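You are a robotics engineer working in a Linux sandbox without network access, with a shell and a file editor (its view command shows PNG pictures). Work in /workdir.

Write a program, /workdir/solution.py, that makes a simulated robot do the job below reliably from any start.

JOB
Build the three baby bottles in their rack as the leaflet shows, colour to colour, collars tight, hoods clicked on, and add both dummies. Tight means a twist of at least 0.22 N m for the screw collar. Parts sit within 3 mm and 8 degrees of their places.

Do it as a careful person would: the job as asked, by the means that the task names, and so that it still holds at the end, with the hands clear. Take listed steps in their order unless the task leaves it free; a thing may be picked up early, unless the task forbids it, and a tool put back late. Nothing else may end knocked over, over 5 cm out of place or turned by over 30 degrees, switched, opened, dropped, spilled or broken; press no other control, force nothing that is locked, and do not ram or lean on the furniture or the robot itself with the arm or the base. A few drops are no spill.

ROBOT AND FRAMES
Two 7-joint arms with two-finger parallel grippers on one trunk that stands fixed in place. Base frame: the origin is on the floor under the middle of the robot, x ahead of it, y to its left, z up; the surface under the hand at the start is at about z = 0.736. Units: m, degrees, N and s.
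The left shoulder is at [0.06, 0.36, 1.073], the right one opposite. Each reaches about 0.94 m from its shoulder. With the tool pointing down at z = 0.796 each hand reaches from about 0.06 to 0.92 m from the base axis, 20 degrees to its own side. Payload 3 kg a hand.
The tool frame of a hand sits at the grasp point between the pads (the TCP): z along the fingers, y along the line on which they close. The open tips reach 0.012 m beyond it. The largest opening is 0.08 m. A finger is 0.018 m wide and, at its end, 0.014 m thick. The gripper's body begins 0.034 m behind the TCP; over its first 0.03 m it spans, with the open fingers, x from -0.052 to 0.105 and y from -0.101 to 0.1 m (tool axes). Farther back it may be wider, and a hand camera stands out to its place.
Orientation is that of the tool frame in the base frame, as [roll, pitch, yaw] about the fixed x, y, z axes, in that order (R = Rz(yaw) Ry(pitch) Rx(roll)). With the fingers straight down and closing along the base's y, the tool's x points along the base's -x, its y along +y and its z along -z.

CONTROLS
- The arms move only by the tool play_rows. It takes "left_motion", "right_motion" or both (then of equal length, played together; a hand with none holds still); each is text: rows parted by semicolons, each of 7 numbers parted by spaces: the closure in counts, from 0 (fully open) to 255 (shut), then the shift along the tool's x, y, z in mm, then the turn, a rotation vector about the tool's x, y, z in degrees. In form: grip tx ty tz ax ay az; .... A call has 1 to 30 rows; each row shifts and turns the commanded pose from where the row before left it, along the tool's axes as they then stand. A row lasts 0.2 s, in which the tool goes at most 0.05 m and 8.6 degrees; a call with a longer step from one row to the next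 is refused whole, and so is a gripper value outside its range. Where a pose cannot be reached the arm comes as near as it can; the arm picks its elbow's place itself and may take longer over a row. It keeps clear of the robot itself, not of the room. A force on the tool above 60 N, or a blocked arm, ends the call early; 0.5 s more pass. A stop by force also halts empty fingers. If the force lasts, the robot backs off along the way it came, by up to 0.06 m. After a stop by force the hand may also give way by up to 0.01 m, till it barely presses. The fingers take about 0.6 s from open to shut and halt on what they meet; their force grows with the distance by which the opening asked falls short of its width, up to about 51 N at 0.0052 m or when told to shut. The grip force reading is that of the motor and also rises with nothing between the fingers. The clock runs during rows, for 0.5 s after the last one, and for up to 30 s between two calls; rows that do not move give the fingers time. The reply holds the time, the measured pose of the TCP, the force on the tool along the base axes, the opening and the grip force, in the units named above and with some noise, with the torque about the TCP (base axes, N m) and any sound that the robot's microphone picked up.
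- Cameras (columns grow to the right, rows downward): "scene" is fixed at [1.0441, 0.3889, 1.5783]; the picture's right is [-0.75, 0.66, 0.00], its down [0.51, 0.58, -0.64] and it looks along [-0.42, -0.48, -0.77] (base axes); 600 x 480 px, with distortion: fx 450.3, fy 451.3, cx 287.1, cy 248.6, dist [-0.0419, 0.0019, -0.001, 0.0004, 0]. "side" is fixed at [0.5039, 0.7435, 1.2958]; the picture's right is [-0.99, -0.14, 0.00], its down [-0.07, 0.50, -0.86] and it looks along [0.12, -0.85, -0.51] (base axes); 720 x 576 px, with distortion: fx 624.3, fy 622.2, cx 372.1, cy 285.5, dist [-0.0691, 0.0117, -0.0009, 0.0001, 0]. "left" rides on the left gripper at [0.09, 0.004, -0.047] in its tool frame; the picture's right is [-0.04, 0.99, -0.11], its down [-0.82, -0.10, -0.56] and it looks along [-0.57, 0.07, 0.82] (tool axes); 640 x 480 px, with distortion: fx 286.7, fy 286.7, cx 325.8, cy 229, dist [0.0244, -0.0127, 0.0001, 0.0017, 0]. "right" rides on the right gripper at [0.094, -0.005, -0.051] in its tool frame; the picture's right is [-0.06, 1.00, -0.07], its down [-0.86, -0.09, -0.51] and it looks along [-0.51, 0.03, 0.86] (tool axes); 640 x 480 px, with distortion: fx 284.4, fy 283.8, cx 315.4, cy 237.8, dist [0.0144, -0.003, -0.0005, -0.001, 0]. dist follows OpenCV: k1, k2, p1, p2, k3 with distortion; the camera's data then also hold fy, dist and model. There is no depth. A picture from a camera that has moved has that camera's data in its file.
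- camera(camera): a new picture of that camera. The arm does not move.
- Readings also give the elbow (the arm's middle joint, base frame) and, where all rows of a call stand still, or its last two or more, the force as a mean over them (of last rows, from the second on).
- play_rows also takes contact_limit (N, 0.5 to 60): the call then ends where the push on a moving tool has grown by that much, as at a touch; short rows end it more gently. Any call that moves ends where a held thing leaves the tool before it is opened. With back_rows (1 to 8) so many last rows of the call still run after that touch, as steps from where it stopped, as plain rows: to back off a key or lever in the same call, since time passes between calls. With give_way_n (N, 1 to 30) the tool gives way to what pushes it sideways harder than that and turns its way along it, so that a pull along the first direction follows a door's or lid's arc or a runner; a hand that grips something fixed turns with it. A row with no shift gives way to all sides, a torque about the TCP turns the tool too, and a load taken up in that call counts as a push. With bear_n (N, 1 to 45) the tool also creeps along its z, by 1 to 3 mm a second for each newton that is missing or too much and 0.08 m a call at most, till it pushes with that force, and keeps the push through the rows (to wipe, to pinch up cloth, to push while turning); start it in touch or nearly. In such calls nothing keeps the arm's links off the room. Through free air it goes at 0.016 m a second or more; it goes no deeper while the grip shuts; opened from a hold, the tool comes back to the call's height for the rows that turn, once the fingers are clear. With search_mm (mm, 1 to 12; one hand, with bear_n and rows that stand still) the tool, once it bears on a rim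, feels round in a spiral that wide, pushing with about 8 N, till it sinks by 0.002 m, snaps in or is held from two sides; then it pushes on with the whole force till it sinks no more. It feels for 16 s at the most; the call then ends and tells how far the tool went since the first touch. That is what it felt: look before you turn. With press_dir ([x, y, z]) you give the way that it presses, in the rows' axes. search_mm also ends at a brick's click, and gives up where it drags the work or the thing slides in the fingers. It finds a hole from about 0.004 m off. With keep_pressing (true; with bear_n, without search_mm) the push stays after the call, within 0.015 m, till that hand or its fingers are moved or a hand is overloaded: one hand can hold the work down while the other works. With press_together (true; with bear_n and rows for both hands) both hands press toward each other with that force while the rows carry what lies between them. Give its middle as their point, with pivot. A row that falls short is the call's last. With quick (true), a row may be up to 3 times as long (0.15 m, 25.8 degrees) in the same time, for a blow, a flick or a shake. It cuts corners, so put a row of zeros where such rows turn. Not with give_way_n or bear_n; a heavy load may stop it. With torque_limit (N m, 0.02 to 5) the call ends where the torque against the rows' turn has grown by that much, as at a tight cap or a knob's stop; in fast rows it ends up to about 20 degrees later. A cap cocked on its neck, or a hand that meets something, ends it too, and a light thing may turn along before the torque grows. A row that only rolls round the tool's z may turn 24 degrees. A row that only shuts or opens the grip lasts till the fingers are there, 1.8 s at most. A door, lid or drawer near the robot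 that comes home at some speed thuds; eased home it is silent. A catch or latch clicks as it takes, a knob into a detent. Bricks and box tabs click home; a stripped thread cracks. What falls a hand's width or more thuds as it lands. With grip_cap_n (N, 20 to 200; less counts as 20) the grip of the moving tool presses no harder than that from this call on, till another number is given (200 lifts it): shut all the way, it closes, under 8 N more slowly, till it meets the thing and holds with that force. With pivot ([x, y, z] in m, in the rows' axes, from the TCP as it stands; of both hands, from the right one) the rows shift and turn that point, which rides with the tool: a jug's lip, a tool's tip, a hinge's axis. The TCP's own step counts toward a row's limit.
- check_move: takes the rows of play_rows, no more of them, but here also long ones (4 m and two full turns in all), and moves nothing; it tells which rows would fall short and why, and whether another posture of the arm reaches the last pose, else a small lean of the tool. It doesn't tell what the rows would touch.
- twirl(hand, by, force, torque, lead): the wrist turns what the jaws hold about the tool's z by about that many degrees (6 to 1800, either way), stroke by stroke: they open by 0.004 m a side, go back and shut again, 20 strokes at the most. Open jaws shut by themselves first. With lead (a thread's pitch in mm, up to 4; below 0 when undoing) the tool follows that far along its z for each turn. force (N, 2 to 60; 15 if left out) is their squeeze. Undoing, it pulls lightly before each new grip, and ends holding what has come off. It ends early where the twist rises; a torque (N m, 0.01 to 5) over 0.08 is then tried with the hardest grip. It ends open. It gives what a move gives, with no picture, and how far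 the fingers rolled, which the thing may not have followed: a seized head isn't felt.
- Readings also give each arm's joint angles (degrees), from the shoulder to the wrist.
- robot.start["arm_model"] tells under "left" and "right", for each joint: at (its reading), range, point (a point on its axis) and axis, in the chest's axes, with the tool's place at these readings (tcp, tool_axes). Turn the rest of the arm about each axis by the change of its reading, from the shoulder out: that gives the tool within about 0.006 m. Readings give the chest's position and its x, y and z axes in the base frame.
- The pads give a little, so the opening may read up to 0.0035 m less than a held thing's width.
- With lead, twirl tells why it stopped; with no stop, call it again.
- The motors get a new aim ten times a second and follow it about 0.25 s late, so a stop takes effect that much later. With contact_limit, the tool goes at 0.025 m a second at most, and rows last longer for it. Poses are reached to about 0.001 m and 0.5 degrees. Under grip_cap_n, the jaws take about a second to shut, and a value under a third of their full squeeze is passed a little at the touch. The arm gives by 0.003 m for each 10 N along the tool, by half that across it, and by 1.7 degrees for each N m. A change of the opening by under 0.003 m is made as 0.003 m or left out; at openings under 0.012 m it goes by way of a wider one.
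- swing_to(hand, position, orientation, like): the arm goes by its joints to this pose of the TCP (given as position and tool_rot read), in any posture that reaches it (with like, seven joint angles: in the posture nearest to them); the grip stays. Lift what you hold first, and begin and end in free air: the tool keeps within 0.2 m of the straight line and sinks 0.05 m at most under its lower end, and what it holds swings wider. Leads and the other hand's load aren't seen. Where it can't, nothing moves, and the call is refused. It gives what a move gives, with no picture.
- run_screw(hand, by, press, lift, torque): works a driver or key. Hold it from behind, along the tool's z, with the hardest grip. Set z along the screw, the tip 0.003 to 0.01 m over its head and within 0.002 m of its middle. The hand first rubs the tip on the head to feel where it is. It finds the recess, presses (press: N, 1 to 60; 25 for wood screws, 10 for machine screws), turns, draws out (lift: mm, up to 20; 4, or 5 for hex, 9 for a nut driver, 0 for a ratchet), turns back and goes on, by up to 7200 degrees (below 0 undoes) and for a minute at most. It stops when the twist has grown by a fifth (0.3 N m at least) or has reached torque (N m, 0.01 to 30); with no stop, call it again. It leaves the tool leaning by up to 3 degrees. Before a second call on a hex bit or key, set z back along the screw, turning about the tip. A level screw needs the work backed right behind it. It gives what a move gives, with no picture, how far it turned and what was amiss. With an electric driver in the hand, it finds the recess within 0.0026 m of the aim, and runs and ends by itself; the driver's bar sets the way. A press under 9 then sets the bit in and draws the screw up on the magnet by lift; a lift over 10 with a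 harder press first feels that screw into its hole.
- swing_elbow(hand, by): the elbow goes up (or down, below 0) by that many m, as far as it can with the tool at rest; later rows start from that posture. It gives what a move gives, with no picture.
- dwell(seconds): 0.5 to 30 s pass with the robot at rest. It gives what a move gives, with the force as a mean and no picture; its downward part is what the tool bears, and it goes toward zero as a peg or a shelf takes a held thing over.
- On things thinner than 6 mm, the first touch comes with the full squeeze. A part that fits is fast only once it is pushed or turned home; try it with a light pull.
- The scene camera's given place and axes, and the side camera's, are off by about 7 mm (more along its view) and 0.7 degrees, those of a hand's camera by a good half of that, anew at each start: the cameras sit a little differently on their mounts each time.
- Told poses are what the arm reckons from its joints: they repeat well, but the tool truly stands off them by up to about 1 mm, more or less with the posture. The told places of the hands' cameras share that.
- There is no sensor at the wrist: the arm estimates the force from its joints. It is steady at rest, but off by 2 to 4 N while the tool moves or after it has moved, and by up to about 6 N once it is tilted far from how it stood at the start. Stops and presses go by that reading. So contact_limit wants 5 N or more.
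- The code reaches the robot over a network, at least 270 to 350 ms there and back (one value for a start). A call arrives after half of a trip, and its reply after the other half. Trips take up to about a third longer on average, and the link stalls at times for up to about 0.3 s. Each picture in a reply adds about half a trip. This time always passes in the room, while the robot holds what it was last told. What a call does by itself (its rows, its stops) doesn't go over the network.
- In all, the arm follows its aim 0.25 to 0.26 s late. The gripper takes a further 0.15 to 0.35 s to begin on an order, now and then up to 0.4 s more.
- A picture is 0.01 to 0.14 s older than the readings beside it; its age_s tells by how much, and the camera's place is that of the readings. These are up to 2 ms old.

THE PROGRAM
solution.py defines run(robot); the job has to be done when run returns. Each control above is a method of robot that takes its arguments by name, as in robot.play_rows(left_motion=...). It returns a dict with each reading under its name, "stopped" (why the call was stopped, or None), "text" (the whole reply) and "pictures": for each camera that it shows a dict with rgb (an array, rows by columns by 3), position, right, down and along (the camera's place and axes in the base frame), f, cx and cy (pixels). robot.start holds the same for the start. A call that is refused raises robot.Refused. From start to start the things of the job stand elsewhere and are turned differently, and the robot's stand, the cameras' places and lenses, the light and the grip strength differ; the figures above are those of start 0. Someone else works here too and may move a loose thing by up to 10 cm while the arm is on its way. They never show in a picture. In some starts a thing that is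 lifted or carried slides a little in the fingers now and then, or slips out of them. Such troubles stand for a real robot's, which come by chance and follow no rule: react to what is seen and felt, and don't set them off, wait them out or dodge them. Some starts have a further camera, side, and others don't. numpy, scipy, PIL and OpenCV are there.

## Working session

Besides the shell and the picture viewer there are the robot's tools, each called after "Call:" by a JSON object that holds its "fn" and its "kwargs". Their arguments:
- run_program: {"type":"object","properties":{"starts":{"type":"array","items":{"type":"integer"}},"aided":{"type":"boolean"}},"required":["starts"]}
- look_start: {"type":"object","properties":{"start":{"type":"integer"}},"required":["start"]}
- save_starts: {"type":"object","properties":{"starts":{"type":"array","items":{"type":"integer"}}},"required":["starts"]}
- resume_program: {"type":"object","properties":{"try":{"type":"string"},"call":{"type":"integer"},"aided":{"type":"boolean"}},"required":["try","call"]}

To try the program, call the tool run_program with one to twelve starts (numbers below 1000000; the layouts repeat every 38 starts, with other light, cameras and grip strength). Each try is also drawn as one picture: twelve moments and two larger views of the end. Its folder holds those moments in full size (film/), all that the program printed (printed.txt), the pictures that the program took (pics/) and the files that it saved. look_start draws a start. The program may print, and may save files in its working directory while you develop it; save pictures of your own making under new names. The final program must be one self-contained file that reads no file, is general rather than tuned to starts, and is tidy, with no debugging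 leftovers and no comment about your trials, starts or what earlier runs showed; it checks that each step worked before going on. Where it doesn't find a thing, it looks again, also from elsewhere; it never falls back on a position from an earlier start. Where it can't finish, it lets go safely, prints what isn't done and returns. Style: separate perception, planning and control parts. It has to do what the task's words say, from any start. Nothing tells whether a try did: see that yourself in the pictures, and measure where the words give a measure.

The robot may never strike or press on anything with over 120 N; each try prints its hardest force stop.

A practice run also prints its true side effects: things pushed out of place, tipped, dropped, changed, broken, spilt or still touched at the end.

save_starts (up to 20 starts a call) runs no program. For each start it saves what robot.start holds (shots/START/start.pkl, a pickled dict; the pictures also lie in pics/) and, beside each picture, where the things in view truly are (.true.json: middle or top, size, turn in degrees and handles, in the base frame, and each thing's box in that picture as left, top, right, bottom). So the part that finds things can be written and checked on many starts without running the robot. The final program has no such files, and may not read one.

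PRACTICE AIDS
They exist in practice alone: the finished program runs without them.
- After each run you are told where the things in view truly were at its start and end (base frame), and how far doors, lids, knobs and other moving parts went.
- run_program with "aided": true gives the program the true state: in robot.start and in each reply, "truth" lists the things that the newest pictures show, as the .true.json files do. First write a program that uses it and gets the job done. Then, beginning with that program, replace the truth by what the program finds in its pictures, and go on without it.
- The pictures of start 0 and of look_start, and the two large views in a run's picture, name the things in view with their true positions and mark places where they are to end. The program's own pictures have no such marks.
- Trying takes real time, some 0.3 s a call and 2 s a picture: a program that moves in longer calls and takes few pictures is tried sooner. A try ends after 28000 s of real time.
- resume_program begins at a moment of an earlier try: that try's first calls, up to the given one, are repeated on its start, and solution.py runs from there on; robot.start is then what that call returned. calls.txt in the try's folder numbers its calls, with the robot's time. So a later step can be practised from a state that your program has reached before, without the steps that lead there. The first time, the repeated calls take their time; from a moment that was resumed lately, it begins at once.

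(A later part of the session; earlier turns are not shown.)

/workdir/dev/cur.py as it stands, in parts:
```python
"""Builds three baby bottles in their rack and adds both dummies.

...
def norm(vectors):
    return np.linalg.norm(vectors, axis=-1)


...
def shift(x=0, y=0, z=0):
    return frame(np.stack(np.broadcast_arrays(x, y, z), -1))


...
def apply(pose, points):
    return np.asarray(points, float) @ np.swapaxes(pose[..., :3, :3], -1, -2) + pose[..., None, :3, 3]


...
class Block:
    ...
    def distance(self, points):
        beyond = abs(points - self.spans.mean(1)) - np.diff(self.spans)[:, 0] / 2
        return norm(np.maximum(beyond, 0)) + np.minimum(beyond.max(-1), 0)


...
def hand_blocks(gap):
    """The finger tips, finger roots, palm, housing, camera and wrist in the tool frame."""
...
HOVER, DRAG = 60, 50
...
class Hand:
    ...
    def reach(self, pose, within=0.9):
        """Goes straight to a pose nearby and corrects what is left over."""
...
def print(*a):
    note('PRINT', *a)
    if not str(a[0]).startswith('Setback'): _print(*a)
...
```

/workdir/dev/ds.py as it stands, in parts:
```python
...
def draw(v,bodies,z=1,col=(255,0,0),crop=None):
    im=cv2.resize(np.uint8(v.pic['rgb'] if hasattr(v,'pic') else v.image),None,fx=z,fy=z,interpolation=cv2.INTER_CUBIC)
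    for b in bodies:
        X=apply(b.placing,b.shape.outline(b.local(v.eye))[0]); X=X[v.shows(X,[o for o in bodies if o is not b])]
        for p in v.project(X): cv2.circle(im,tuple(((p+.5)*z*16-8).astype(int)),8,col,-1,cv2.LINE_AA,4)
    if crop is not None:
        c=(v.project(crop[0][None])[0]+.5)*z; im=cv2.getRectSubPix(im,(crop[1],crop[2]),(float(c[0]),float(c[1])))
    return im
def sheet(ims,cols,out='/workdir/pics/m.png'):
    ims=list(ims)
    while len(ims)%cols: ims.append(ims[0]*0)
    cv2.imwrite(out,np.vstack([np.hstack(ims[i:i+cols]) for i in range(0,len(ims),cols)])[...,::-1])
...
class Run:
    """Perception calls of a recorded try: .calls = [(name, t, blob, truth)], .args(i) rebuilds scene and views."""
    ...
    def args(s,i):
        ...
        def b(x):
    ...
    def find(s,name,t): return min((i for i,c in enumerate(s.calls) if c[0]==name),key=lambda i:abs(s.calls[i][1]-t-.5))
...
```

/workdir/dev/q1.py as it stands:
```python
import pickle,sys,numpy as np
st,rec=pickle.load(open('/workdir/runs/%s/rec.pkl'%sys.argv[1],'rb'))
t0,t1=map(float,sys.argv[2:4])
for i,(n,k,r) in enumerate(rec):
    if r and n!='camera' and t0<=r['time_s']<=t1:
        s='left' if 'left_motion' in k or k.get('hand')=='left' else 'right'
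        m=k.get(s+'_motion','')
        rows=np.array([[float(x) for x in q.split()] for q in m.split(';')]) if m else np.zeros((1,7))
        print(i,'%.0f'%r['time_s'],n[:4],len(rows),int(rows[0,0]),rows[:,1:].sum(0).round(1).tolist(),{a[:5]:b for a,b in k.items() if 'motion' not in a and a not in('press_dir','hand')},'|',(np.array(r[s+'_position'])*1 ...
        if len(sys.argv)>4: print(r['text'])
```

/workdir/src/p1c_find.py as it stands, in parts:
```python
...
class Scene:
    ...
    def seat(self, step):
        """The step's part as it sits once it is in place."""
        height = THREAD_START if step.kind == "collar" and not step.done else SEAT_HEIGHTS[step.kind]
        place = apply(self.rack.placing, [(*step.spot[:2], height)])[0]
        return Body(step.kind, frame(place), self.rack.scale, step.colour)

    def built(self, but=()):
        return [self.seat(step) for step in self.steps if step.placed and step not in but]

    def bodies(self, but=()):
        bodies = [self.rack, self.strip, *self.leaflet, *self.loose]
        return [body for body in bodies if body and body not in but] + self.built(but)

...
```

```bash
cd /workdir/runs; cat > ../dev/ev.sh <<'E'
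#!/bin/bash
# ev.sh RUN [t0 t1]: events of a try, or all notes in a time span
if [ -n "$2" ]; then awk -v a=$2 -v b=$3 '$1>=a && $1<=b' /workdir/runs/$1/notes.txt | grep -v -E "ELBOW|out of reach.*row 1$" | cut -c1-150
else echo "== $1"; grep -E "PRINT|RELAY|DRAG|DROP|DETOUR|NO HOME|REGRIP|stopped|REFUSED| found " /workdir/runs/$1/notes.txt | awk '!(/ found / && (t=="" || $1==t) && / 0.00 /) {print} / found / && t=="" {t=$1}' | sed -E 's/PRINT Setback with (the )?/! /; s/ at the / /; s/ ring//; s/stopped in row/stop/; s/; the commanded.*//' | cut -c1-120; fi
E
chmod +x ../dev/ev.sh; for s in 3 5 6 7 8 9; do ../dev/ev.sh 024_start$s; done
```

```text
== 024_start3
  90 RELAY hood left 50.9 28 [540.0 -130.0 757.9] 0.00
 160 DROP blue bottle [741.3 134.7 903.5] 22
 165 ! bottle blue: the part slipped out of the fingers.
 247 ! bottle yellow: the part does not sit right.
 290 DROP vent [715.3 66.8 959.8] 13
 295 ! vent blue: the part slipped out of the fingers.
 311 found vent [713.9 6.5 758.3] 76.0 0.36 leans true[-0.9 -0.5 -0.3] t75
 342 ! vent blue: the part slipped out of the fingers.
 408 ! vent yellow: no hand gets at the part.
 435 ! vent yellow: no hand gets at the part.
 460 ! vent yellow: no hand gets at the part.
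 490 ! vent yellow: no hand gets at the part.
 515 ! vent yellow: no hand gets at the part.
 543 ! vent yellow: no hand gets at the part.
 676 DROP blue collar [658.7 47.5 911.2] 2
 680 ! collar blue: the part slipped out of the fingers.
 699 found blue collar [621.5 20.9 763.1] 67.3 0.34 leans true[-0.5 -0.9 0.9] t66
 732 ! collar blue: the rack is not where it was.
 736 ! collar blue: there is no place to set the part down.
 738 ! collar blue: there is no place to set the part down.
 740 ! collar blue: there is no place to set the part down.
 743 ! collar blue: there is no place to set the part down.
 743 PRINT Giving up: the hands can't be freed for another try.
 768 PRINT Not done: the vent yellow; the teat at the yellow ring; the collar at the blue ring; the collar at the green 
== 024_start5
 170 DROP green bottle [595.1 107.7 930.5] 9
 174 ! bottle green: the part slipped out of the fingers.
 240 DROP vent [676.9 118.8 935.7] 5
 244 ! vent blue: the part slipped out of the fingers.
 263 found vent [712.4 -59.5 752.0] 75.2 0.33 leans true[0.6 -2.5 -1.0] t75
 324 ! vent green: the fingers missed the part.
 345 found vent [656.7 -315.4 751.0] 74.9 0.43 lies true[-0.7 1.4 -0.0] t75
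 514 DROP teat [598.1 149.4 899.3] 3
 519 ! teat green: the part slipped out of the fingers.
 537 found teat [575.5 261.2 757.7] 0.00 0.54 stands true[0.5 0.8 -0.7] t0
 669 DROP blue collar [859.1 -97.4 880.9] 13
 673 ! collar blue: the part slipped out of the fingers.
 689 found blue collar [873.2 -11.0 754.2] 180.0 0.49 lies true[-0.2 0.0 -0.2] t180
 689 ! collar blue: no hand gets at the part.
 716 ! collar blue: no hand gets at the part.
 737 ! collar blue: no hand gets at the part.
 760 ! collar blue: no hand gets at the part.
 780 ! collar blue: no hand gets at the part.
1049 DROP green hood [617.9 95.6 931.3] 2
1053 ! hood green: the part slipped out of the fingers.
1071 found green hood [723.0 35.9 757.5] 0.00 0.60 stands true[1.0 -0.9 0.5] t0
1189 DROP dummy [629.3 163.3 897.1] 24
1193 ! dummy 1: the part slipped out of the fingers.
1210 found dummy [588.8 249.7 754.5] 59.7 0.64 lies true[0.2 1.3 -1.5] t59
1320 ! collar blue: no hand gets at the part.
1342 ! collar blue: no hand gets at the part.
1369 ! collar blue: no hand gets at the part.
1409 ! collar blue: no hand gets at the part.
1430 ! collar blue: no hand gets at the part.
1474 PRINT Not done: the collar blue; the hood at the blue ring.
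== 024_start6
 127 DROP blue bottle [599.3 -186.2 915.2] 16
 131 ! bottle blue: the part slipped out of the fingers.
 257 DROP vent [598.1 -186.9 937.1] 4
 261 ! vent blue: the part slipped out of the fingers.
 276 found vent [682.9 -257.3 751.5] 75.2 0.41 leans true[-0.9 0.3 -1.5] t75
 340 ! vent green: the rack is not where it was.
 404 ! vent yellow: no hand gets at the part.
 425 ! vent yellow: no hand gets at the part.
 446 ! vent yellow: no hand gets at the part.
 469 ! vent yellow: no hand gets at the part.
 490 ! vent yellow: no hand gets at the part.
 512 ! vent yellow: no hand gets at the part.
 626 DROP blue collar [599.6 -186.5 935.5] 16
 630 ! collar blue: the part slipped out of the fingers.
 768 ! collar green: the part is not where it was.
 786 found green collar [584.3 -495.3 750.7] 0.00 0.62 stands true[-1.3 0.3 0.3] t0
 997 DROP green hood [611.2 -220.5 941.1] 9
1001 ! hood green: the part slipped out of the fingers.
1019 found green hood [592.0 -246.9 757.1] 180.0 0.50 lies true[-2.0 -0.1 0.9] t180
1019 found dummy [605.1 -400.7 753.3] 58.3 0.39 leans true[-0.1 0.7 -0.3] t59
1019 DRAG green hood right [592.0 -246.9 788.7] [-12.9 -48.3 0.0] 30.0
1063 found green hood [585.5 -275.8 760.0] 112.3 0.34 leans true[-0.5 0.8 -1.0] t113
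1063 RELAY hood right 315.8 -110 [519.1 111.1 760.3] 100.0
1127 found green hood [513.1 113.6 759.3] 113.1 0.52 lies true[-1.1 0.4 -0.3] t113
1127 RELAY hood right 314.2 110 [519.1 111.0 760.3] 100.0
1177 RELAY hood right 148.7 80 [519.6 111.0 764.4] 28.0
1243 found green hood [515.4 128.2 757.2] 0.00 0.63 stands true[-0.4 -0.2 0.8] t0
1320 DROP dummy [654.7 -144.0 889.0] 7
1324 ! dummy 1: the part slipped out of the fingers.
1339 found dummy [799.0 -133.5 755.2] 60.3 0.65 lies true[1.0 0.5 -2.2] t59
1430 ! vent yellow: no hand gets at the part.
1454 ! vent yellow: no hand gets at the part.
1480 ! vent yellow: no hand gets at the part.
1525 ! vent yellow: no hand gets at the part.
1550 ! vent yellow: no hand gets at the part.
1596 PRINT Not done: the vent yellow; the teat at the yellow ring; the collar at the yellow ring; the hood at the yellow
== 024_start7
 130 DROP blue bottle [629.6 158.6 941.5] 8
 135 ! bottle blue: the part slipped out of the fingers.
 227 DROP vent [629.7 160.2 946.2] 2
 231 ! vent blue: the part slipped out of the fingers.
 243 found vent [736.2 127.2 747.4] 75.8 0.39 leans true[-0.2 -0.2 -0.4] t75
 321 RELAY vent left 233.9 110 [573.3 -145.0 747.5] 72.0
 398 ! vent yellow: the rack is not where it was.
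 557 DROP teat [643.3 91.3 950.4] 7
 561 ! teat yellow: the part slipped out of the fingers.
 579 found teat [644.5 259.7 744.6] 109.2 0.46 lies true[-0.5 -0.7 -0.6] t110
 579 RELAY teat left 312.3 -110 [587.7 -125.0 747.2] 105.0
 620 RELAY teat left 332.3 -120 [587.7 -125.0 747.2] 105.0
 650 RELAY teat left 312.4 110 [587.7 -125.0 747.2] 105.0
 689 RELAY teat left 309.0 110 [587.7 -125.0 747.2] 105.0
 720 RELAY teat left 186.9 -60 [584.9 -125.0 759.5] 38.0
 786 found teat [570.9 -129.1 753.8] 0.00 0.55 stands true[1.1 0.1 -0.8] t0
1221 DROP dummy [543.4 -11.8 875.3] 13
1225 ! dummy 2: the part slipped out of the fingers.
1301 found dummy [538.9 -50.5 749.2] 58.9 0.46 lies true[0.1 -0.5 -0.2] t59
1301 RELAY dummy right 236.8 92 [452.9 155.0 750.7] 64.0
1381 found dummy [446.6 165.8 749.7] 59.5 0.64 lies true[0.4 0.2 -0.7] t59
1508 DROP yellow collar [623.9 -9.8 957.9] 6
1512 ! collar yellow: the part slipped out of the fingers.
1530 found yellow collar [712.2 28.0 746.4] 180.0 0.32 leans 
1530 DRAG yellow collar left [712.2 28.0 770.7] [48.3 -12.9 0.0] 0.00
1574 found yellow collar [755.5 14.6 746.5] 180.0 0.44 lies 
1574 DRAG yellow collar left [755.5 14.6 770.7] [0.0 50.0 0.0] 0.00
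1609 found yellow collar [756.6 62.1 746.4] 180.0 0.37 leans 
1634 DRAG yellow collar left [757.0 61.9 770.8] [0.0 50.0 0.0] 0.00
1677 found yellow collar [758.7 108.4 746.4] 180.0 0.42 lies 
1677 DRAG yellow collar left [758.7 108.4 770.7] [0.0 -50.0 0.0] 0.00
1714 found yellow collar [757.4 62.6 746.6] 180.0 0.41 leans 
1749 PRINT Not done: the collar yellow; the hood at the yellow ring.
== 024_start8
 129 DROP blue bottle [439.4 66.0 989.2] 8
 133 ! bottle blue: the part slipped out of the fingers.
 150 found blue bottle [503.6 203.1 768.6] 90.3 0.67 lies true[-1.6 -2.1 -0.6] t90
 180 ! bottle blue: the rack is not where it was.
 217 found blue bottle [462.5 239.6 797.7] 0.00 0.69 stands true[-0.5 0.4 -1.7] t0
 345 DROP vent [440.5 67.9 952.2] 9
 349 ! vent blue: the part slipped out of the fingers.
 368 found vent [438.6 28.0 762.7] 74.9 0.43 lies true[0.4 -0.0 -0.7] t75
 576 DROP teat [623.3 66.0 906.0] 4
 580 ! teat yellow: the part slipped out of the fingers.
 599 found teat [623.1 172.2 762.1] 0.00 0.61 stands true[-0.1 -0.2 -0.1] t0
 778 DROP green collar [537.2 -49.5 918.9] 3
 782  DETOUR 83.2 [41.4 14.6 -8.9 117.6 4.0 52.8 7.6]
 794 ! collar green: the part slipped out of the fingers.
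 813 found green collar [536.6 -126.9 756.5] 0.00 0.55 stands true[0.4 -0.1 -0.5] t0
1075 DROP blue hood [441.5 66.7 951.3] 10
1079  DETOUR 30.5 [31.4 12.6 18.1 115.9 -7.3 56.5 -24.2]
1089 ! hood blue: the part slipped out of the fingers.
1107 found blue hood [494.3 -13.5 770.0] 0.00 0.44 stands true[-0.3 -0.5 0.0] t0
1107 DRAG blue hood left [493.1 -20.3 800.1] [-12.9 -48.3 0.0] 60.0
1142 ! hood blue: the part is not where it was.
1163 found blue hood [494.4 -13.8 769.8] 0.00 0.56 stands true[-0.4 -0.2 0.2] t0
1163 DRAG blue hood left [493.2 -20.5 799.9] [-12.9 -48.3 0.0] 60.0
1192 ! hood blue: the part is not where it was.
1213 found blue hood [494.5 -13.7 769.8] 0.00 0.56 stands true[-0.5 -0.3 0.2] t0
1213 DRAG blue hood left [493.3 -20.5 799.9] [-12.9 -48.3 0.0] 60.0
1242 ! hood blue: the part is not where it was.
1262 found blue hood [494.6 -13.7 769.6] 0.00 0.55 stands true[-0.6 -0.3 0.4] t0
1262 DRAG blue hood left [493.4 -20.4 799.7] [-12.9 -48.3 0.0] 60.0
1292 ! hood blue: the part is not where it was.
1313 found blue hood [494.5 -13.5 769.9] 0.00 0.55 stands true[-0.5 -0.5 0.1] t0
1313 DRAG blue hood left [493.3 -20.3 800.0] [-12.9 -48.3 0.0] 60.0
1342 ! hood blue: the part is not where it was.
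1364 found blue hood [494.5 -13.8 769.8] 0.00 0.56 stands true[-0.5 -0.2 0.2] t0
1480 DROP dummy [461.8 0.4 856.3] 20
1484 ! dummy 1: the part slipped out of the fingers.
1553 DRAG blue hood right [497.2 -14.6 801.8] [0.0 -50.0 0.0] 30.0
1604 found blue hood [494.2 -48.7 769.5] 19.2 0.47 leans true[-0.2 -0.3 0.5] t20
1637 ! hood blue: something is in the fingers' way.
1733 PRINT All three bottles are built and both dummies are in.
== 024_start9
  90 found teat [397.5 388.8 767.3] 1.21 0.43 leans true[0.5 0.2 -0.3] t0
 191 DROP yellow bottle [609.7 -31.4 957.0] 10
 195 ! bottle yellow: the part slipped out of the fingers.
 213 found yellow bottle [621.1 -7.9 808.6] 43.9 0.29 leans true[-0.1 -1.1 -0.6] t46
 229 ! bottle yellow: the part is not where it was.
 306 found yellow bottle [622.6 -8.0 808.2] 43.1 0.31 leans true[-1.6 -1.0 -0.2] t46
 444 DROP vent [609.9 -31.6 946.4] 1
 448 ! vent yellow: the part slipped out of the fingers.
 520 found vent [743.3 -211.2 777.3] 180.0 0.29 leans 
 520 DRAG vent right [743.3 -211.2 816.4] [-50.0 0.0 0.0] 0.00
 549 ! vent yellow: the part is not where it was.
 623 ! vent yellow: the part is nowhere to be seen.
 720 found vent [660.7 -18.8 764.0] 85.1 0.29 leans true[0.3 -0.2 -1.0] t84
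 763 ! vent yellow: the rack is not where it was.
 767 ! vent yellow: there is no place to set the part down.
 769 ! vent yellow: there is no place to set the part down.
 771 ! vent yellow: there is no place to set the part down.
 773 ! vent yellow: there is no place to set the part down.
 773 PRINT Giving up: the hands can't be freed for another try.
 801 PRINT Not done: the vent yellow; the teat at the blue ring; the teat at the green ring; the teat at the yellow ring
```

```bash
cd /workdir/dev; export OMP_NUM_THREADS=1 OPENBLAS_NUM_THREADS=1; ./ev.sh 024_start3 311 345; ./ev.sh 024_start3 699 737 | tail -12;  ./ev.sh 024_start9 720 768 | tail -9; cat > a1.py <<'E'
from ds import *
ims=[]
for d,t in ((3,732),(6,340),(7,398),(8,180),(9,763)):
    r=Run('024_start%d'%d); i=r.find('aim',t); (sc,step,v,held),k=r.args(i)
    ims.append(draw(v,[sc.rack,*held,*sc.built()],.8))
r=Run('024_start8'); (sc,part,V),k=r.args(r.find('track',1142)); ims.append(draw(V[0],[part],.8))
sheet(ims,3)
E
python3 a1.py
```

```text
 311  rack [0.1 0.2 -0.0 -0.0] 0.48 
 311  track yellow hood [-0.1 0.1 -0.2] 0.00 0.56
 311  track blue collar [-0.1 -0.5 -0.1] 0.00 0.60
 311  track teat [-0.1 -0.4 0.1] 0.00 0.53
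 311  track vent [0.1 -0.1 0.1] 0.00 0.52
 311  sight vent [0.0 1.0 -1.1] 2.33 0.20 
 311  covers vent 0.08 0.38
 311  sight vent [0.1 0.3 -1.7] 3.50 0.26 
 311  covers vent 0.09 0.55
 311  sight yellow bottle [0.7 0.6 0.9] 0.27 0.42 true[-0.6 -0.9 -0.1] t0
 311  sight green bottle [-0.2 0.7 1.0] 0.13 0.49 true[-0.2 -0.7 -0.2] t0
 311  sight blue bottle [-0.5 -0.1 0.8] 0.29 0.54 true[-0.4 -0.6 -0.1] t0
 311  covers vent 0.41 0.00
 311 found vent [713.9 6.5 758.3] 76.0 0.36 leans true[-0.9 -0.5 -0.3] t75
 311 the vent at the blue ring left 0.20 lean 0
 320  track vent [0.3 0.1 0.1] 0.00 0.34
 328  grip 11.4 12.3 [1.3 -2.1 1.0]
 332  held vent [-0.0 0.1 -0.4] [0.0 0.0] 0.37 true[-0.9 -1.2 0.5] t1
 332  rack [-0.3 -0.3 0.2 0.0] 0.46 
 332  aim bottle [-0.4 -0.1 -0.0] 0.38 0.54 true[-0.1 -1.1 -0.6] t0
 336  held vent [-0.0 0.0 -0.1] [0.0 0.0] 0.39 true[-0.8 -0.1 0.8] t0
 336  rack [0.3 0.0 0.4 -0.0] 0.46 
 336  aim bottle [-0.4 -0.1 0.0] 0.52 0.61 true[0.2 -1.0 -0.2] t0
 342 PRINT Setback with the vent at the blue ring: the part slipped out of the fingers.
 699  covers teat 0.54 0.05
 699  sight teat [-0.4 0.9 -0.3] 0.56 0.50 true[-0.5 -0.6 -0.1] t0
 699  covers teat 0.51 0.08
 699  sight yellow bottle [0.4 0.5 0.8] 0.19 0.43 true[-0.4 -0.7 0.0] t0
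 699 found blue collar [621.5 20.9 763.1] 67.3 0.34 leans true[-0.5 -0.9 0.9] t66
 699 the collar at the blue ring left 90.5 lean -60
 713  track blue collar [-0.4 0.3 0.3] 64.9 0.55
 725  grip 41.1 43.3 [0.3 -0.5 0.0]
 732  held blue collar [4.9 0.0 2.8] [0.0 0.0] 0.47 true[-1.3 -1.1 0.7] t2
 732  rack [0.5 -0.1 0.4 -0.1] 0.10 
 732 PRINT Setback with the collar at the blue ring: the rack is not where it was.
 736 PRINT Setback with the collar at the blue ring: there is no place to set the part down.
 720  sight yellow bottle [0.7 0.7 1.0] 0.07 0.40 true[-0.5 0.2 -0.2] t0
 720 found vent [660.7 -18.8 764.0] 85.1 0.29 leans true[0.3 -0.2 -1.0] t84
 720 the vent at the yellow ring right 55.8 lean -60
 745  track vent [0.3 0.1 0.3] 84.5 0.43
 754  grip 11.2 12.0 [-0.6 -0.4 1.9]
 763  held vent [0.2 1.2 0.1] [-0.0 0.0] 0.53 true[0.0 -0.2 0.9] t1
 763  rack [0.0 0.0 0.0 0.0] 0.00 
 763 PRINT Setback with the vent at the yellow ring: the rack is not where it was.
 767 PRINT Setback with the vent at the yellow ring: there is no place to set the part down.
```

View /workdir/pics/m.png

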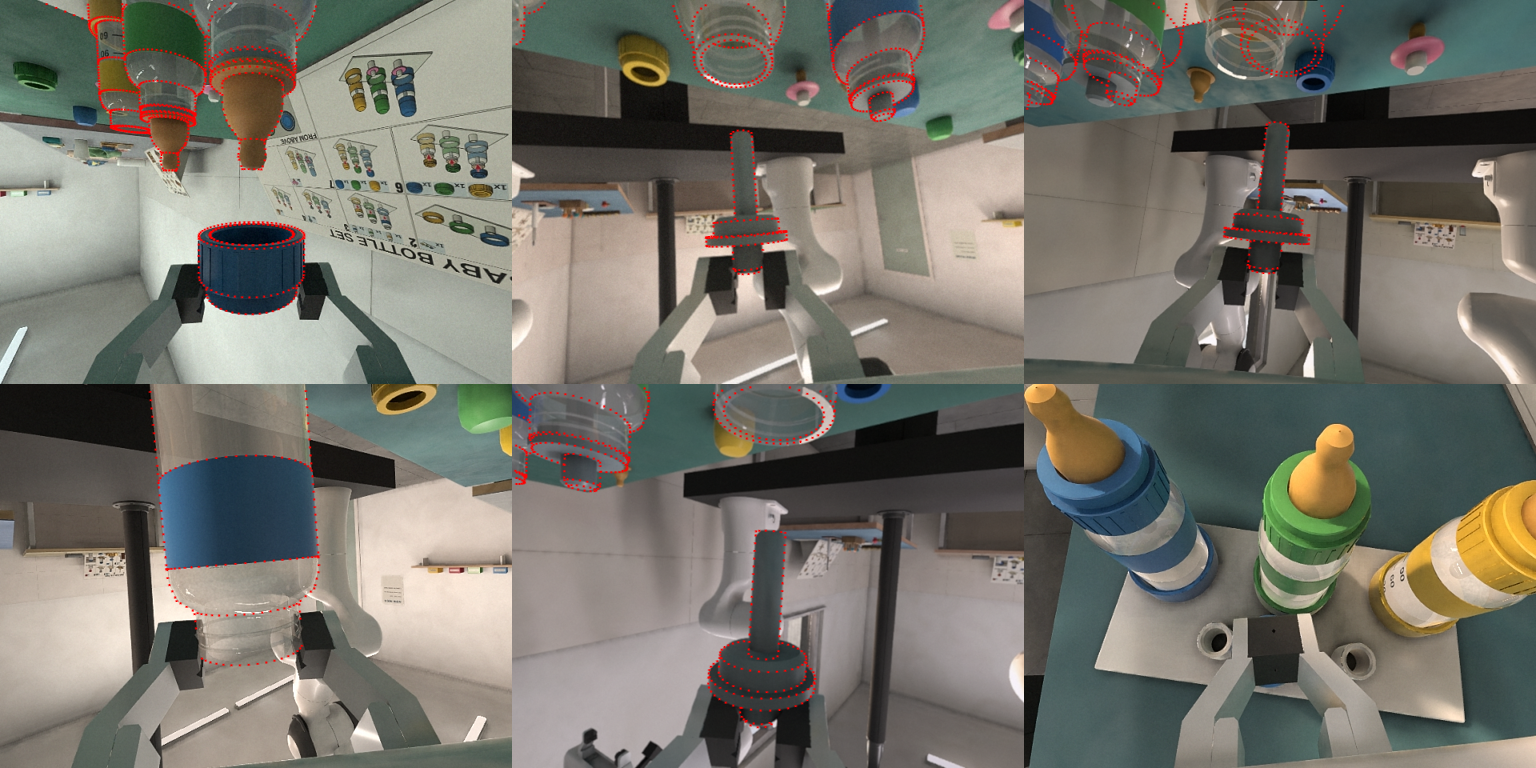

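```bash
cd /workdir/dev; export OMP_NUM_THREADS=1 OPENBLAS_NUM_THREADS=1; python3 q1.py 024_start3 336 343 | cut -c1-230; ./ev.sh 024_start7 305 400; ./ev.sh 024_start6 340 405 | grep -E "vent|PRINT"; ./ev.sh 024_start9 213 230
```

```text
150 336 play 1 255 [-0.0, -0.8, 0.4, -0.1, 0.0, 0.0] {} | [741.3, 134.7, 921.5] [0.9, -1.1, -1.5] [0.13, 0.2, 0.08] 11.4 20.3 
152 341 play 19 255 [0.0, 0.4, 56.8, -0.1, 0.0, 0.0] {'conta': 7} | [742.3, 134.3, 875.2] [2.0, -1.3, -0.1] [0.13, 0.44, -0.02] 0.0 0.1 stopped in row 18 (left hand): the held 
153 343 play 3 255 [0.0, 0.0, 0.0, 0.0, 0.0, 0.0] {} | [742.3, 134.3, 875.5] [1.9, -1.3, -0.1] [0.14, 0.43, -0.02] 0.0 0.1 
 308  held vent [-0.0 0.2 -0.5] [0.0 0.0] 0.44 true[-0.4 0.1 1.5] t0
 308  rack [-0.4 -0.1 -0.1 0.1] 0.61 
 308  aim bottle [-0.8 0.5 -0.0] 0.66 0.67 true[1.1 -0.3 0.3] t0
 312  held vent [-0.0 -0.0 -0.0] [0.0 0.0] 0.45 true[-0.1 -0.5 1.3] t0
 312  rack [-0.0 -0.1 -0.0 0.0] 0.61 
 312  aim bottle [-0.8 0.4 -0.0] 0.69 0.69 true[1.1 -0.3 0.3] t0
 317  down [0.8 0.8 0.8] [-0.9 0.5 3.6] 12.0 
 321  rack [0.1 0.2 0.0 -0.1] 0.61 
 321  sight vent [-0.4 0.1 2.2] 0.57 0.47 true[1.1 0.8 -2.4] t0
 321  covers vent 0.47 0.05
 321 RELAY vent left 233.9 110 [573.3 -145.0 747.5] 72.0
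 336  track vent [0.2 -0.6 -0.1] 74.9 0.50
 344  grip 33.5 34.5 [-1.4 -1.6 0.4]
 356  held vent [-0.2 0.3 -0.1] [-0.0 -0.1] 0.58 true[-1.6 0.1 0.5] t72
 361  set down [0.2 0.2 -0.4] [0.8 3.0 4.4]
 364  track vent [-0.1 0.1 -0.0] 75.0 0.53
 364 the vent at the yellow ring right 45.7 lean -44
 381  track vent [-0.8 -0.6 0.1] 77.1 0.56
 390  grip 12.3 13.0 [0.3 2.1 2.9]
 398  held vent [-0.1 0.4 -0.1] [0.0 -0.1] 0.47 true[0.4 -0.1 1.5] t2
 398  rack [-0.0 -0.2 0.1 -0.0] 0.20 
 398 PRINT Setback with the vent at the yellow ring: the rack is not where it was.
 340  held vent [0.3 0.3 0.3] [0.0 -0.1] 0.41 true[-0.9 -0.7 1.1] t2
 340 PRINT Setback with the vent at the green ring: the rack is not where it was.
 347  held vent [0.0 -0.1 0.0] [0.0 -0.0] 0.40 true[-1.1 -0.3 1.5] t1
 358  track vent [-1.5 0.1 0.4] 0.00 0.44
 372  track vent [0.1 -0.6 -0.2] 0.00 0.42
 372  sight vent [0.1 1.2 0.1] 0.92 0.51 true[-0.9 0.1 -0.9] t0
 372  covers vent 0.45 0.11
 372 the vent at the green ring right 0.03 lean 0
 376  track vent [-0.5 0.7 0.2] 0.00 0.51
 391  held vent [-0.0 0.3 -0.0] [0.0 -0.0] 0.44 true[-0.2 -0.2 1.4] t1
 396  held vent [-0.0 0.0 0.0] [0.0 -0.0] 0.46 true[0.6 0.0 0.9] t0
 404  sight vent [1.0 -0.2 -0.3] 0.50 0.44 true[-0.2 -0.5 -0.8] t0
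 404  covers vent 0.34 0.05
 404 PRINT Setback with the vent at the yellow ring: no hand gets at the part.
 213  rack [-0.2 -0.3 0.3 0.0] 0.36 
 213  track blue collar [0.2 0.5 0.1] 0.00 0.57
 213  track green collar [-0.6 0.6 -0.1] 0.00 0.55
 213  track green hood [-0.4 0.7 0.1] 0.00 0.55
 213  track vent [-0.3 0.3 -0.2] 0.00 0.33
 213  sight yellow bottle [0.3 -0.3 -0.6] 0.52 0.03 true[11.9 22.8 3.2] t46
 213  sight green bottle [0.5 0.9 1.2] 0.12 0.43 true[0.7 -0.7 -0.6] t0
 213  covers yellow bottle 0.45 0.14
 213 found yellow bottle [621.1 -7.9 808.6] 43.9 0.29 leans true[-0.1 -1.1 -0.6] t46
 213 the bottle at the yellow ring left 57.2 lean 36
 229  track yellow bottle [1.0 1.6 -0.2] 43.0 0.00
 229 PRINT Setback with the bottle at the yellow ring: the part is not where it was.
```

```bash
cd /workdir/dev; export OMP_NUM_THREADS=1 OPENBLAS_NUM_THREADS=1; cat > tr.py <<'E'
# tr.py RUN kind [x y radius]: how the true places of a kind of thing change
from ds import *
r=Run(sys.argv[1]); seen=[]; t=0
for n,k,rep in r.rec:
    if not rep: continue
    t=rep.get('time_s',t)
    for x in rep.get('truth') or []:
        c=1000*np.array(x['centre'])
        if x['name'].split()[1]==sys.argv[2] and (len(sys.argv)<4 or norm(c[:2]-np.array(sys.argv[3:5],float))<float(sys.argv[5])):
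            m=[s for s in seen if norm(s[0]-c)<2.5]
            if m: m[0][2]=t
            else: seen.append([c,t,t,x['tilt']])
for s in seen: print(s[0].round(),'from %d to %d tilt %d'%tuple(s[1:]))
E
python3 tr.py 024_start7 rack; python3 tr.py 024_start6 vent 795 -240 30;  python3 tr.py 024_start6 dummy 603 -360 50; python3 q1.py 024_start7 344 398 | cut -c1-200
```

```text
[606.  68. 752.] from 0 to 381 tilt 0
[605.  84. 752.] from 383 to 1749 tilt 0
[607.  82. 752.] from 921 to 1420 tilt 0
[ 795. -240.  768.] from 0 to 323 tilt 0
[ 803. -218.  753.] from 326 to 326 tilt 73
[ 801. -222.  750.] from 327 to 1596 tilt 75
[ 603. -332.  759.] from 0 to 992 tilt 0
[ 605. -400.  753.] from 997 to 1389 tilt 59
[ 604. -401.  813.] from 1391 to 1391 tilt 60
156 344 play 1 255 [0.0, 0.0, 0.0, 0.0, 0.0, 0.0] {'grip_': 22} | [728.0, 116.7, 754.8] [-1.4, -1.6, 0.4] [0.21, 0.06, 0.19] 33.5 19.4 
157 346 play 4 255 [34.5, -0.1, -49.1, 0.0, 0.0, 0.0] {} | [727.2, 116.6, 815.0] [-0.6, -0.4, -0.7] [0.03, 0.16, 0.04] 33.5 19.8 
158 354 play 30 255 [-44.1, -108.2, -107.6, -64.9, -22.5, 171.1] {} | [633.9, -84.9, 903.6] [0.4, 2.1, -1.1] [-0.15, -0.08, -0.06] 33.5 19.1 
159 357 play 11 255 [-115.0, 26.8, 32.6, -10.3, 5.0, 34.7] {} | [585.7, -143.1, 816.6] [-1.5, 1.6, -0.9] [-0.06, -0.42, 0.0] 33.5 19.7 
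161 359 play 4 255 [-21.8, -0.5, 28.5, -0.1, 0.3, 0.4] {} | [586.2, -142.3, 780.6] [-0.5, -0.1, 1.1] [-0.03, 0.0, 0.09] 33.5 19.2 
162 361 play 9 255 [-16.9, 0.3, 20.9, -0.0, -0.1, 0.0] {'conta': 7} | [586.1, -142.5, 755.3] [0.8, 3.0, 4.4] [-0.07, 0.0, -0.12] 33.5 19.4 
163 363 play 1 94 [0.0, 0.0, 0.0, 0.0, 0.0, 0.0] {} | [585.6, -142.7, 753.4] [-0.5, 1.7, -0.1] [-0.04, -0.17, 0.01] 50.5 0.0 
164 364 play 4 94 [36.9, 0.1, -47.3, 0.0, 0.0, 0.0] {} | [586.0, -142.4, 813.5] [-1.0, 0.6, -0.7] [-0.06, -0.21, 0.03] 50.5 0.1 
166 373 play 30 94 [593.0, -101.4, -160.7, 42.8, 1.6, -129.7] {} | [535.8, 310.8, 1181.8] [-0.8, 0.0, -0.5] [0.02, -0.1, -0.01] 50.5 0.1 
167 374 play 5 94 [119.4, 16.6, -37.2, 13.8, 0.9, -31.6] {} | [427.7, 359.5, 1222.8] [-0.8, -0.7, -1.4] [0.11, -0.14, 0.23] 50.5 0.2 
168 381 play 28 163 [-322.4, 206.4, 350.5, 2.3, 31.2, -9.2] {} | [607.7, -137.0, 820.3] [-2.8, -1.5, 11.3] [0.75, -0.56, 0.06] 29.0 0.0 
170 383 play 4 163 [-14.7, -2.5, 26.9, 1.1, 2.6, 1.0] {} | [604.3, -139.5, 787.1] [-0.2, 2.7, 2.5] [-0.32, -0.19, -0.01] 29.0 0.1 
171 385 play 1 163 [-0.5, -0.2, -3.4, -1.0, -0.4, -0.7] {} | [607.0, -139.7, 789.5] [-0.5, 2.1, 1.8] [-0.32, -0.23, -0.09] 29.0 0.1 
172 388 play 12 163 [-18.4, 0.5, 29.1, 0.1, 0.2, -0.1] {'conta': 7} | [606.1, -139.4, 755.5] [0.5, 1.2, 2.9] [-0.09, -0.17, -0.07] 29.0 0.1 
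173 390 play 1 255 [0.0, 0.0, 0.0, 0.0, 0.0, 0.0] {'grip_': 22} | [606.4, -139.5, 755.6] [0.3, 2.1, 2.9] [-0.15, -0.19, -0.05] 12.3 21.7 
174 392 play 4 255 [33.0, -0.1, -50.1, 0.0, 0.0, 0.0] {} | [606.2, -139.4, 815.3] [-0.3, 1.8, 2.1] [-0.16, -0.19, -0.05] 12.3 21.0 
```

```bash
cd /workdir/dev; export OMP_NUM_THREADS=1 OPENBLAS_NUM_THREADS=1; cat > a1.py <<'E'
from ds import *
r=Run('024_start7'); (sc,part,V),k=r.args(r.find('track',381)); T=V[0].tool; print(T)
for dz in (0,-20,-40,-60):
    P=shift(z=dz)@T; o=sc.seat(sc.steps[2]); L=apply(np.linalg.inv(P),o.points)
    D=np.array([b.distance(L) for b in hand_blocks(29)]); print(dz,D.min(1),L[D.min(0).argmin()])
print(o.centre,[np.round(1000*np.array(x['centre'])) for x in r.rec[168][2]['truth'] if 'baby bottle' in x['name']])
print(r.rec[168][2]['text'][:600]); print(r.rec[168][1]['right_motion'].split(';')[-8:])
sheet([draw(V[0],sc.bodies(),1.3)],1)
E
python3 a1.py; python3 q1.py 024_start6 310 332 | cut -c1-200; ./ev.sh 024_start6 300 335 | grep -v -E "rack|aim|held"
```

```text
[[  -0.85   -0.18   -0.5   607.06]
 [  -0.17    0.98   -0.07 -137.61]
 [   0.51    0.02   -0.86  819.66]
 [   0.      0.      0.      1.  ]]
0 [100.47  58.68  99.89  45.53  -4.73  12.6   50.76  71.01  95.19 105.49  81.18] [-13.19  94.21 -38.73]
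-20 [100.44  58.47  99.05  43.47  -9.17  -3.72  33.61  68.32  88.97  98.75  68.83] [ -6.89  93.83 -44.21]
-40 [100.46  58.6   98.95  43.34 -12.75 -11.18  16.42  68.29  83.56  92.45  58.1 ] [ -5.13  85.86 -46.75]
-60 [100.45  58.59  99.09  43.36 -12.21 -17.09   0.27  68.35  80.76  86.04  50.58] [ -3.49  86.91 -77.44]
[623.42 -23.76 795.32] [array([630., 160., 795.]), array([627.,  69., 795.]), array([624., -22., 795.])]
time_s: 381.2
left_position: [0.4281, 0.3594, 1.2227]
left_tool_rot: [-179.9, 0.2, -180.0]
left_force: [-0.8, 0.0, -1.7]
left_ft_torque: [0.07, -0.11, 0.05]
left_finger_gap: 0.0505
left_grasp_force: 0.0
left_joint angles: [4.0, -34.5, -2.9, 129.3, -1.6, 84.9, 1.8]
left_elbow: [-0.0498, 0.3721, 1.38]
right_position: [0.6077, -0.137, 0.8203]
right_tool_rot: [178.3, -30.5, -168.8]
right_force: [-2.8, -1.5, 11.3]
right_ft_torque: [0.75, -0.56, 0.06]
right_finger_gap: 0.029
right_grasp_force: 0.0
right_joint angles: [33.6, 45.6, -16.8, 88.1, 17.6, 79.2, -0.4]
right_elbow: [0.3068, -0.2239, 1.2379]

[' 163 -6.932 5.973 12.214 0.216 0.820 -0.172', ' 163 -7.124 5.998 12.091 0.216 0.820 -0.172', ' 163 -7.314 6.022 11.965 0.216 0.820 -0.172', ' 163 -6.549 5.888 12.914 0.247 0.816 -0.153', ' 163 -6.748 5.926 12.794 0.247 0.816 -0.153', ' 163 -6.945 5.962 12.671 0.247 0.816 -0.153', ' 163 -7.718 0.000 12.862 0.000 -0.000 -0.000', ' 163 -7.718 0.000 12.862 -0.000 -0.000 -0.000']
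140 313 play 19 255 [-0.6, -0.2, 56.6, -0.1, -0.3, 0.0] {'conta': 7} | [599.7, -184.8, 863.3] [-0.5, -1.5, 6.6] [0.0, -0.05, 0.06] 11.4 19.1 
141 314 play 1 166 [0.0, 0.0, 0.0, 0.0, 0.0, 0.0] {} | [599.8, -185.1, 861.2] [-0.1, -1.8, 2.4] [0.17, -0.06, 0.02] 28.4 0.0 
142 316 play 4 166 [-0.1, 0.2, -50.0, 0.0, 0.0, 0.0] {} | [599.4, -185.3, 911.3] [-1.2, 0.3, 0.7] [-0.01, -0.09, 0.06] 28.4 0.0 
144 321 play 11 166 [-108.1, -122.0, 69.5, -5.6, 31.3, 57.8] {} | [715.4, -260.4, 819.5] [0.6, -2.0, 2.1] [0.12, -0.18, -0.04] 28.4 0.0 
146 324 play 3 166 [-13.5, 3.7, 22.8, -0.1, 0.9, 0.4] {} | [714.9, -261.4, 793.9] [1.0, -0.6, 2.3] [0.02, -0.15, 0.07] 28.4 0.1 
147 327 play 12 166 [-17.7, 6.0, 28.6, -0.0, 0.2, -0.1] {'conta': 7} | [714.9, -260.9, 758.7] [0.9, -2.1, 3.4] [0.15, -0.15, 0.01] 28.4 0.0 
148 328 play 1 166 [0.4, -0.3, -0.9, -0.1, 0.2, -0.0] {} | [715.1, -261.4, 759.2] [-0.2, -3.1, 0.6] [0.39, -0.2, -0.1] 28.4 0.0 
149 330 play 1 255 [0.0, 0.0, 0.0, 0.0, 0.0, 0.0] {'grip_': 22} | [715.3, -261.5, 759.6] [-0.3, -3.0, 0.5] [0.38, -0.2, -0.11] 11.2 19.1 
150 332 play 5 255 [31.5, -9.7, -50.1, 0.0, 0.0, 0.0] {} | [715.6, -260.8, 819.5] [0.9, -1.9, 1.3] [0.16, -0.13, -0.05] 11.2 18.8 
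 313  down [0.2 -0.1 -0.2] [-0.5 -1.5 6.6] 11.4 
 316  sight vent [-0.4 1.0 1.1] 1.16 0.41 true[0.2 0.5 -2.1] t0
 316  covers vent 0.45 0.05
 316 the vent at the green ring right 55.7 lean -44
 329  grip 11.2 12.0 [-0.3 -3.0 0.5]
```

View /workdir/pics/m.png

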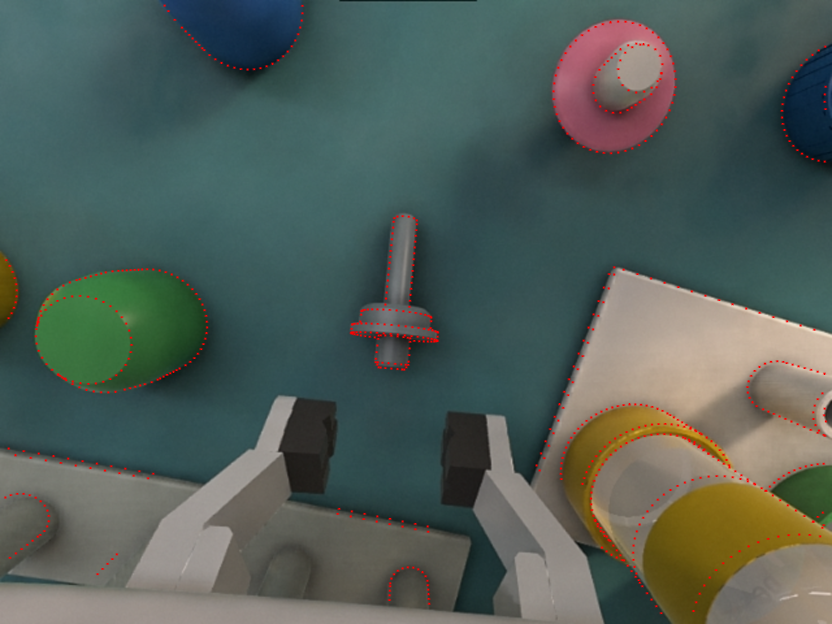

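```bash
cd /workdir/dev; export OMP_NUM_THREADS=1 OPENBLAS_NUM_THREADS=1; ./ev.sh 024_start6 0 322 | grep -E "(found|track) (vent|dummy)"; ./ev.sh 024_start6 322 1000 | grep -E "(found|track) (dummy)" | tail -4; python3 q1.py 024_start6 975 999 | cut -c1-200; cat > a1.py <<'E'
from ds import *
r=Run('024_start6'); (sc,part,V),k=r.args(r.find('track',321)); T=V[0].tool; print(T)
for o in sc.loose:
  if o.kind=='vent':
    print(o.centre)
    for dz in (0,-30,-61):
        P=shift(z=dz)@T; L=apply(np.linalg.inv(P),o.points)
        D=np.array([b.distance(L) for b in hand_blocks(29)]); print(dz,D.min(1),L[D.min(0).argmin()])
E
python3 a1.py; python3 tr.py 024_start5 vent | head -20; ./ev.sh 024_start5 300 325 | tail -5
```

```text
  91 found dummy [467.3 -209.8 759.3] 0.00 0.62 stands true[-1.3 -0.2 -0.3] t0
  91 found dummy [603.5 -332.0 759.6] 0.00 0.57 stands true[-0.5 -0.0 -0.6] t0
  91 found vent [649.7 -449.7 773.2] 0.00 0.49 stands true[-1.7 -0.3 -1.2] t0
  91 found vent [765.5 -383.3 768.6] 0.00 0.49 stands true[-0.5 0.3 -0.6] t0
  91 found vent [884.0 -241.9 768.0] 0.00 0.43 stands 
 156  track dummy [0.1 -0.0 0.0] 0.00 0.63
 156  track dummy [0.4 -0.1 0.0] 0.00 0.58
 156  track vent [0.2 -0.1 0.2] 0.00 0.56
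 245  track vent [-0.6 0.0 0.2] 0.00 0.47
 276  track dummy [0.1 0.2 -0.1] 0.00 0.62
 276  track dummy [-0.0 0.0 0.1] 0.00 0.60
 276 found vent [682.9 -257.3 751.5] 75.2 0.41 leans true[-0.9 0.3 -1.5] t75
 289  track vent [-1.4 -0.2 0.0] 0.00 0.46
 321  track vent [-0.6 0.4 0.0] 76.1 0.50
 655  track dummy [0.2 0.0 -0.2] 0.00 0.56
 655  track dummy [-0.0 -0.1 -0.3] 0.00 0.65
 786  track dummy [-0.4 -0.1 -0.2] 0.00 0.66
 786  track dummy [-0.1 -0.3 0.2] 0.00 0.50
481 976 play 6 255 [0.0, 0.0, 0.0, 0.0, 0.0, 0.0] {'bear_': 20} | [601.6, -183.7, 901.9] [-2.3, -3.5, 18.8] [0.12, 0.07, 0.06] 0.8 0.1 
482 977 play 4 255 [-0.3, -0.2, -45.0, 0.0, 0.0, 0.0] {} | [601.1, -184.3, 938.3] [0.1, 0.1, 1.4] [0.04, -0.01, -0.05] 0.8 0.1 
483 982 play 15 69 [332.7, -291.0, 133.5, -7.6, 8.1, 94.3] {} | [377.2, -554.8, 819.9] [1.5, -1.0, 1.9] [0.07, 0.15, 0.03] 58.8 0.1 
485 984 play 3 69 [-5.5, 0.6, 22.8, -0.3, 0.1, -0.2] {} | [378.6, -555.0, 795.6] [-0.2, -1.6, 2.5] [0.08, -0.06, 0.08] 58.8 0.0 
486 987 play 13 69 [-6.6, -0.2, 35.8, 0.2, 0.0, -0.1] {'conta': 7} | [379.1, -554.7, 758.6] [0.1, 0.7, 3.3] [-0.06, -0.09, 0.13] 58.8 0.0 
487 988 play 1 69 [0.1, -0.6, -0.6, 0.2, 0.0, -0.1] {} | [378.6, -555.3, 760.0] [-0.2, -0.3, 3.3] [0.0, -0.18, 0.05] 58.8 0.1 
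488 989 play 1 69 [-0.2, 0.1, 0.8, -0.4, 0.0, 0.3] {} | [378.6, -555.2, 758.9] [0.1, 1.0, 2.5] [-0.13, -0.14, 0.11] 58.8 0.2 
489 991 play 1 255 [0.0, 0.0, 0.0, 0.0, 0.0, 0.0] {'grip_': 22} | [378.7, -555.3, 759.0] [0.1, -0.2, 1.9] [-0.02, -0.08, 0.03] 40.0 18.8 
490 993 play 5 255 [10.4, 0.1, -59.1, 0.0, 0.0, 0.0] {} | [378.1, -554.9, 818.8] [0.6, 0.0, 1.4] [-0.06, -0.07, -0.08] 39.8 20.1 
491 997 play 17 255 [-224.1, 349.0, -159.5, 11.9, 0.3, -71.4] {} | [611.2, -220.5, 941.1] [0.1, -1.0, 1.6] [0.14, -0.1, 0.02] 58.8 0.2 
492 999 play 1 255 [5.0, 0.2, -29.6, 0.0, 0.0, 0.0] {} | [611.2, -220.7, 971.1] [-0.3, -0.8, 1.7] [0.18, -0.2, 0.08] 43.8 0.0 
[[  -0.83    0.16   -0.53  715.99]
 [   0.22    0.97   -0.05 -260.55]
 [   0.51   -0.16   -0.85  819.4 ]
 [   0.      0.      0.      1.  ]]
[ 884.   -241.95  767.98]
0 [151.26 139.42 144.7  130.98 120.25 115.53 115.02  93.41 170.54 210.09 106.25] [-140.7    48.17  -51.31]
-30 [145.75 134.98 134.7  122.1  106.4   99.98  94.74  77.4  154.52 194.39  83.83] [-125.44   43.28  -76.67]
-61 [146.42 137.3  130.95 120.32  99.25  84.28  76.21  63.72 138.61 180.25  63.54] [-109.21   42.94 -103.51]
[ 682.91 -257.33  751.51]
0 [ 44.85  40.86  65.84  62.47  85.23 111.21 151.21  92.27 112.   111.43 161.21] [-5.54 11.02 52.71]
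-30 [ 19.82  16.26  39.97  37.38  59.85  85.85 125.85  69.39  83.76  82.47 135.85] [-7.32  7.67 26.75]
-61 [  2.46   3.27  14.5   15.89  33.65  59.65  99.65  52.54  56.15  53.29 109.65] [ 11.36 -14.3   12.66]
[ 703. -434.  768.] from 0 to 316 tilt 0
[446. -65. 768.] from 0 to 235 tilt 0
[629. -58. 768.] from 0 to 287 tilt 0
[445. -65. 828.] from 237 to 237 tilt 1
[719. -52. 751.] from 240 to 240 tilt 75
[713. -62. 751.] from 242 to 419 tilt 75
[629. -58. 827.] from 289 to 289 tilt 1
[679. 119. 904.] from 291 to 291 tilt 1
[679. 118. 884.] from 293 to 296 tilt 0
[680. 118. 830.] from 301 to 1474 tilt 1
[ 656. -314.  751.] from 319 to 362 tilt 75
[ 657. -314.  810.] from 363 to 363 tilt 75
[595. 108. 905.] from 370 to 394 tilt 1
[595. 109. 883.] from 373 to 399 tilt 1
[592. 110. 884.] from 375 to 375 tilt 1
[592. 113. 837.] from 382 to 385 tilt 7
[590. 115. 836.] from 387 to 389 tilt 17
[589. 116. 906.] from 391 to 391 tilt 17
[595. 108. 830.] from 404 to 1474 tilt 0
[713. -62. 810.] from 421 to 421 tilt 75
 304  covers vent 0.52 0.18
 304 the vent at the green ring right 3.19 lean 0
 316  track vent [-0.7 -0.2 0.2] 0.00 0.54
 324  grip 0.00 11.9 [0.5 0.3 1.3]
 324 PRINT Setback with the vent at the green ring: the fingers missed the part.
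```

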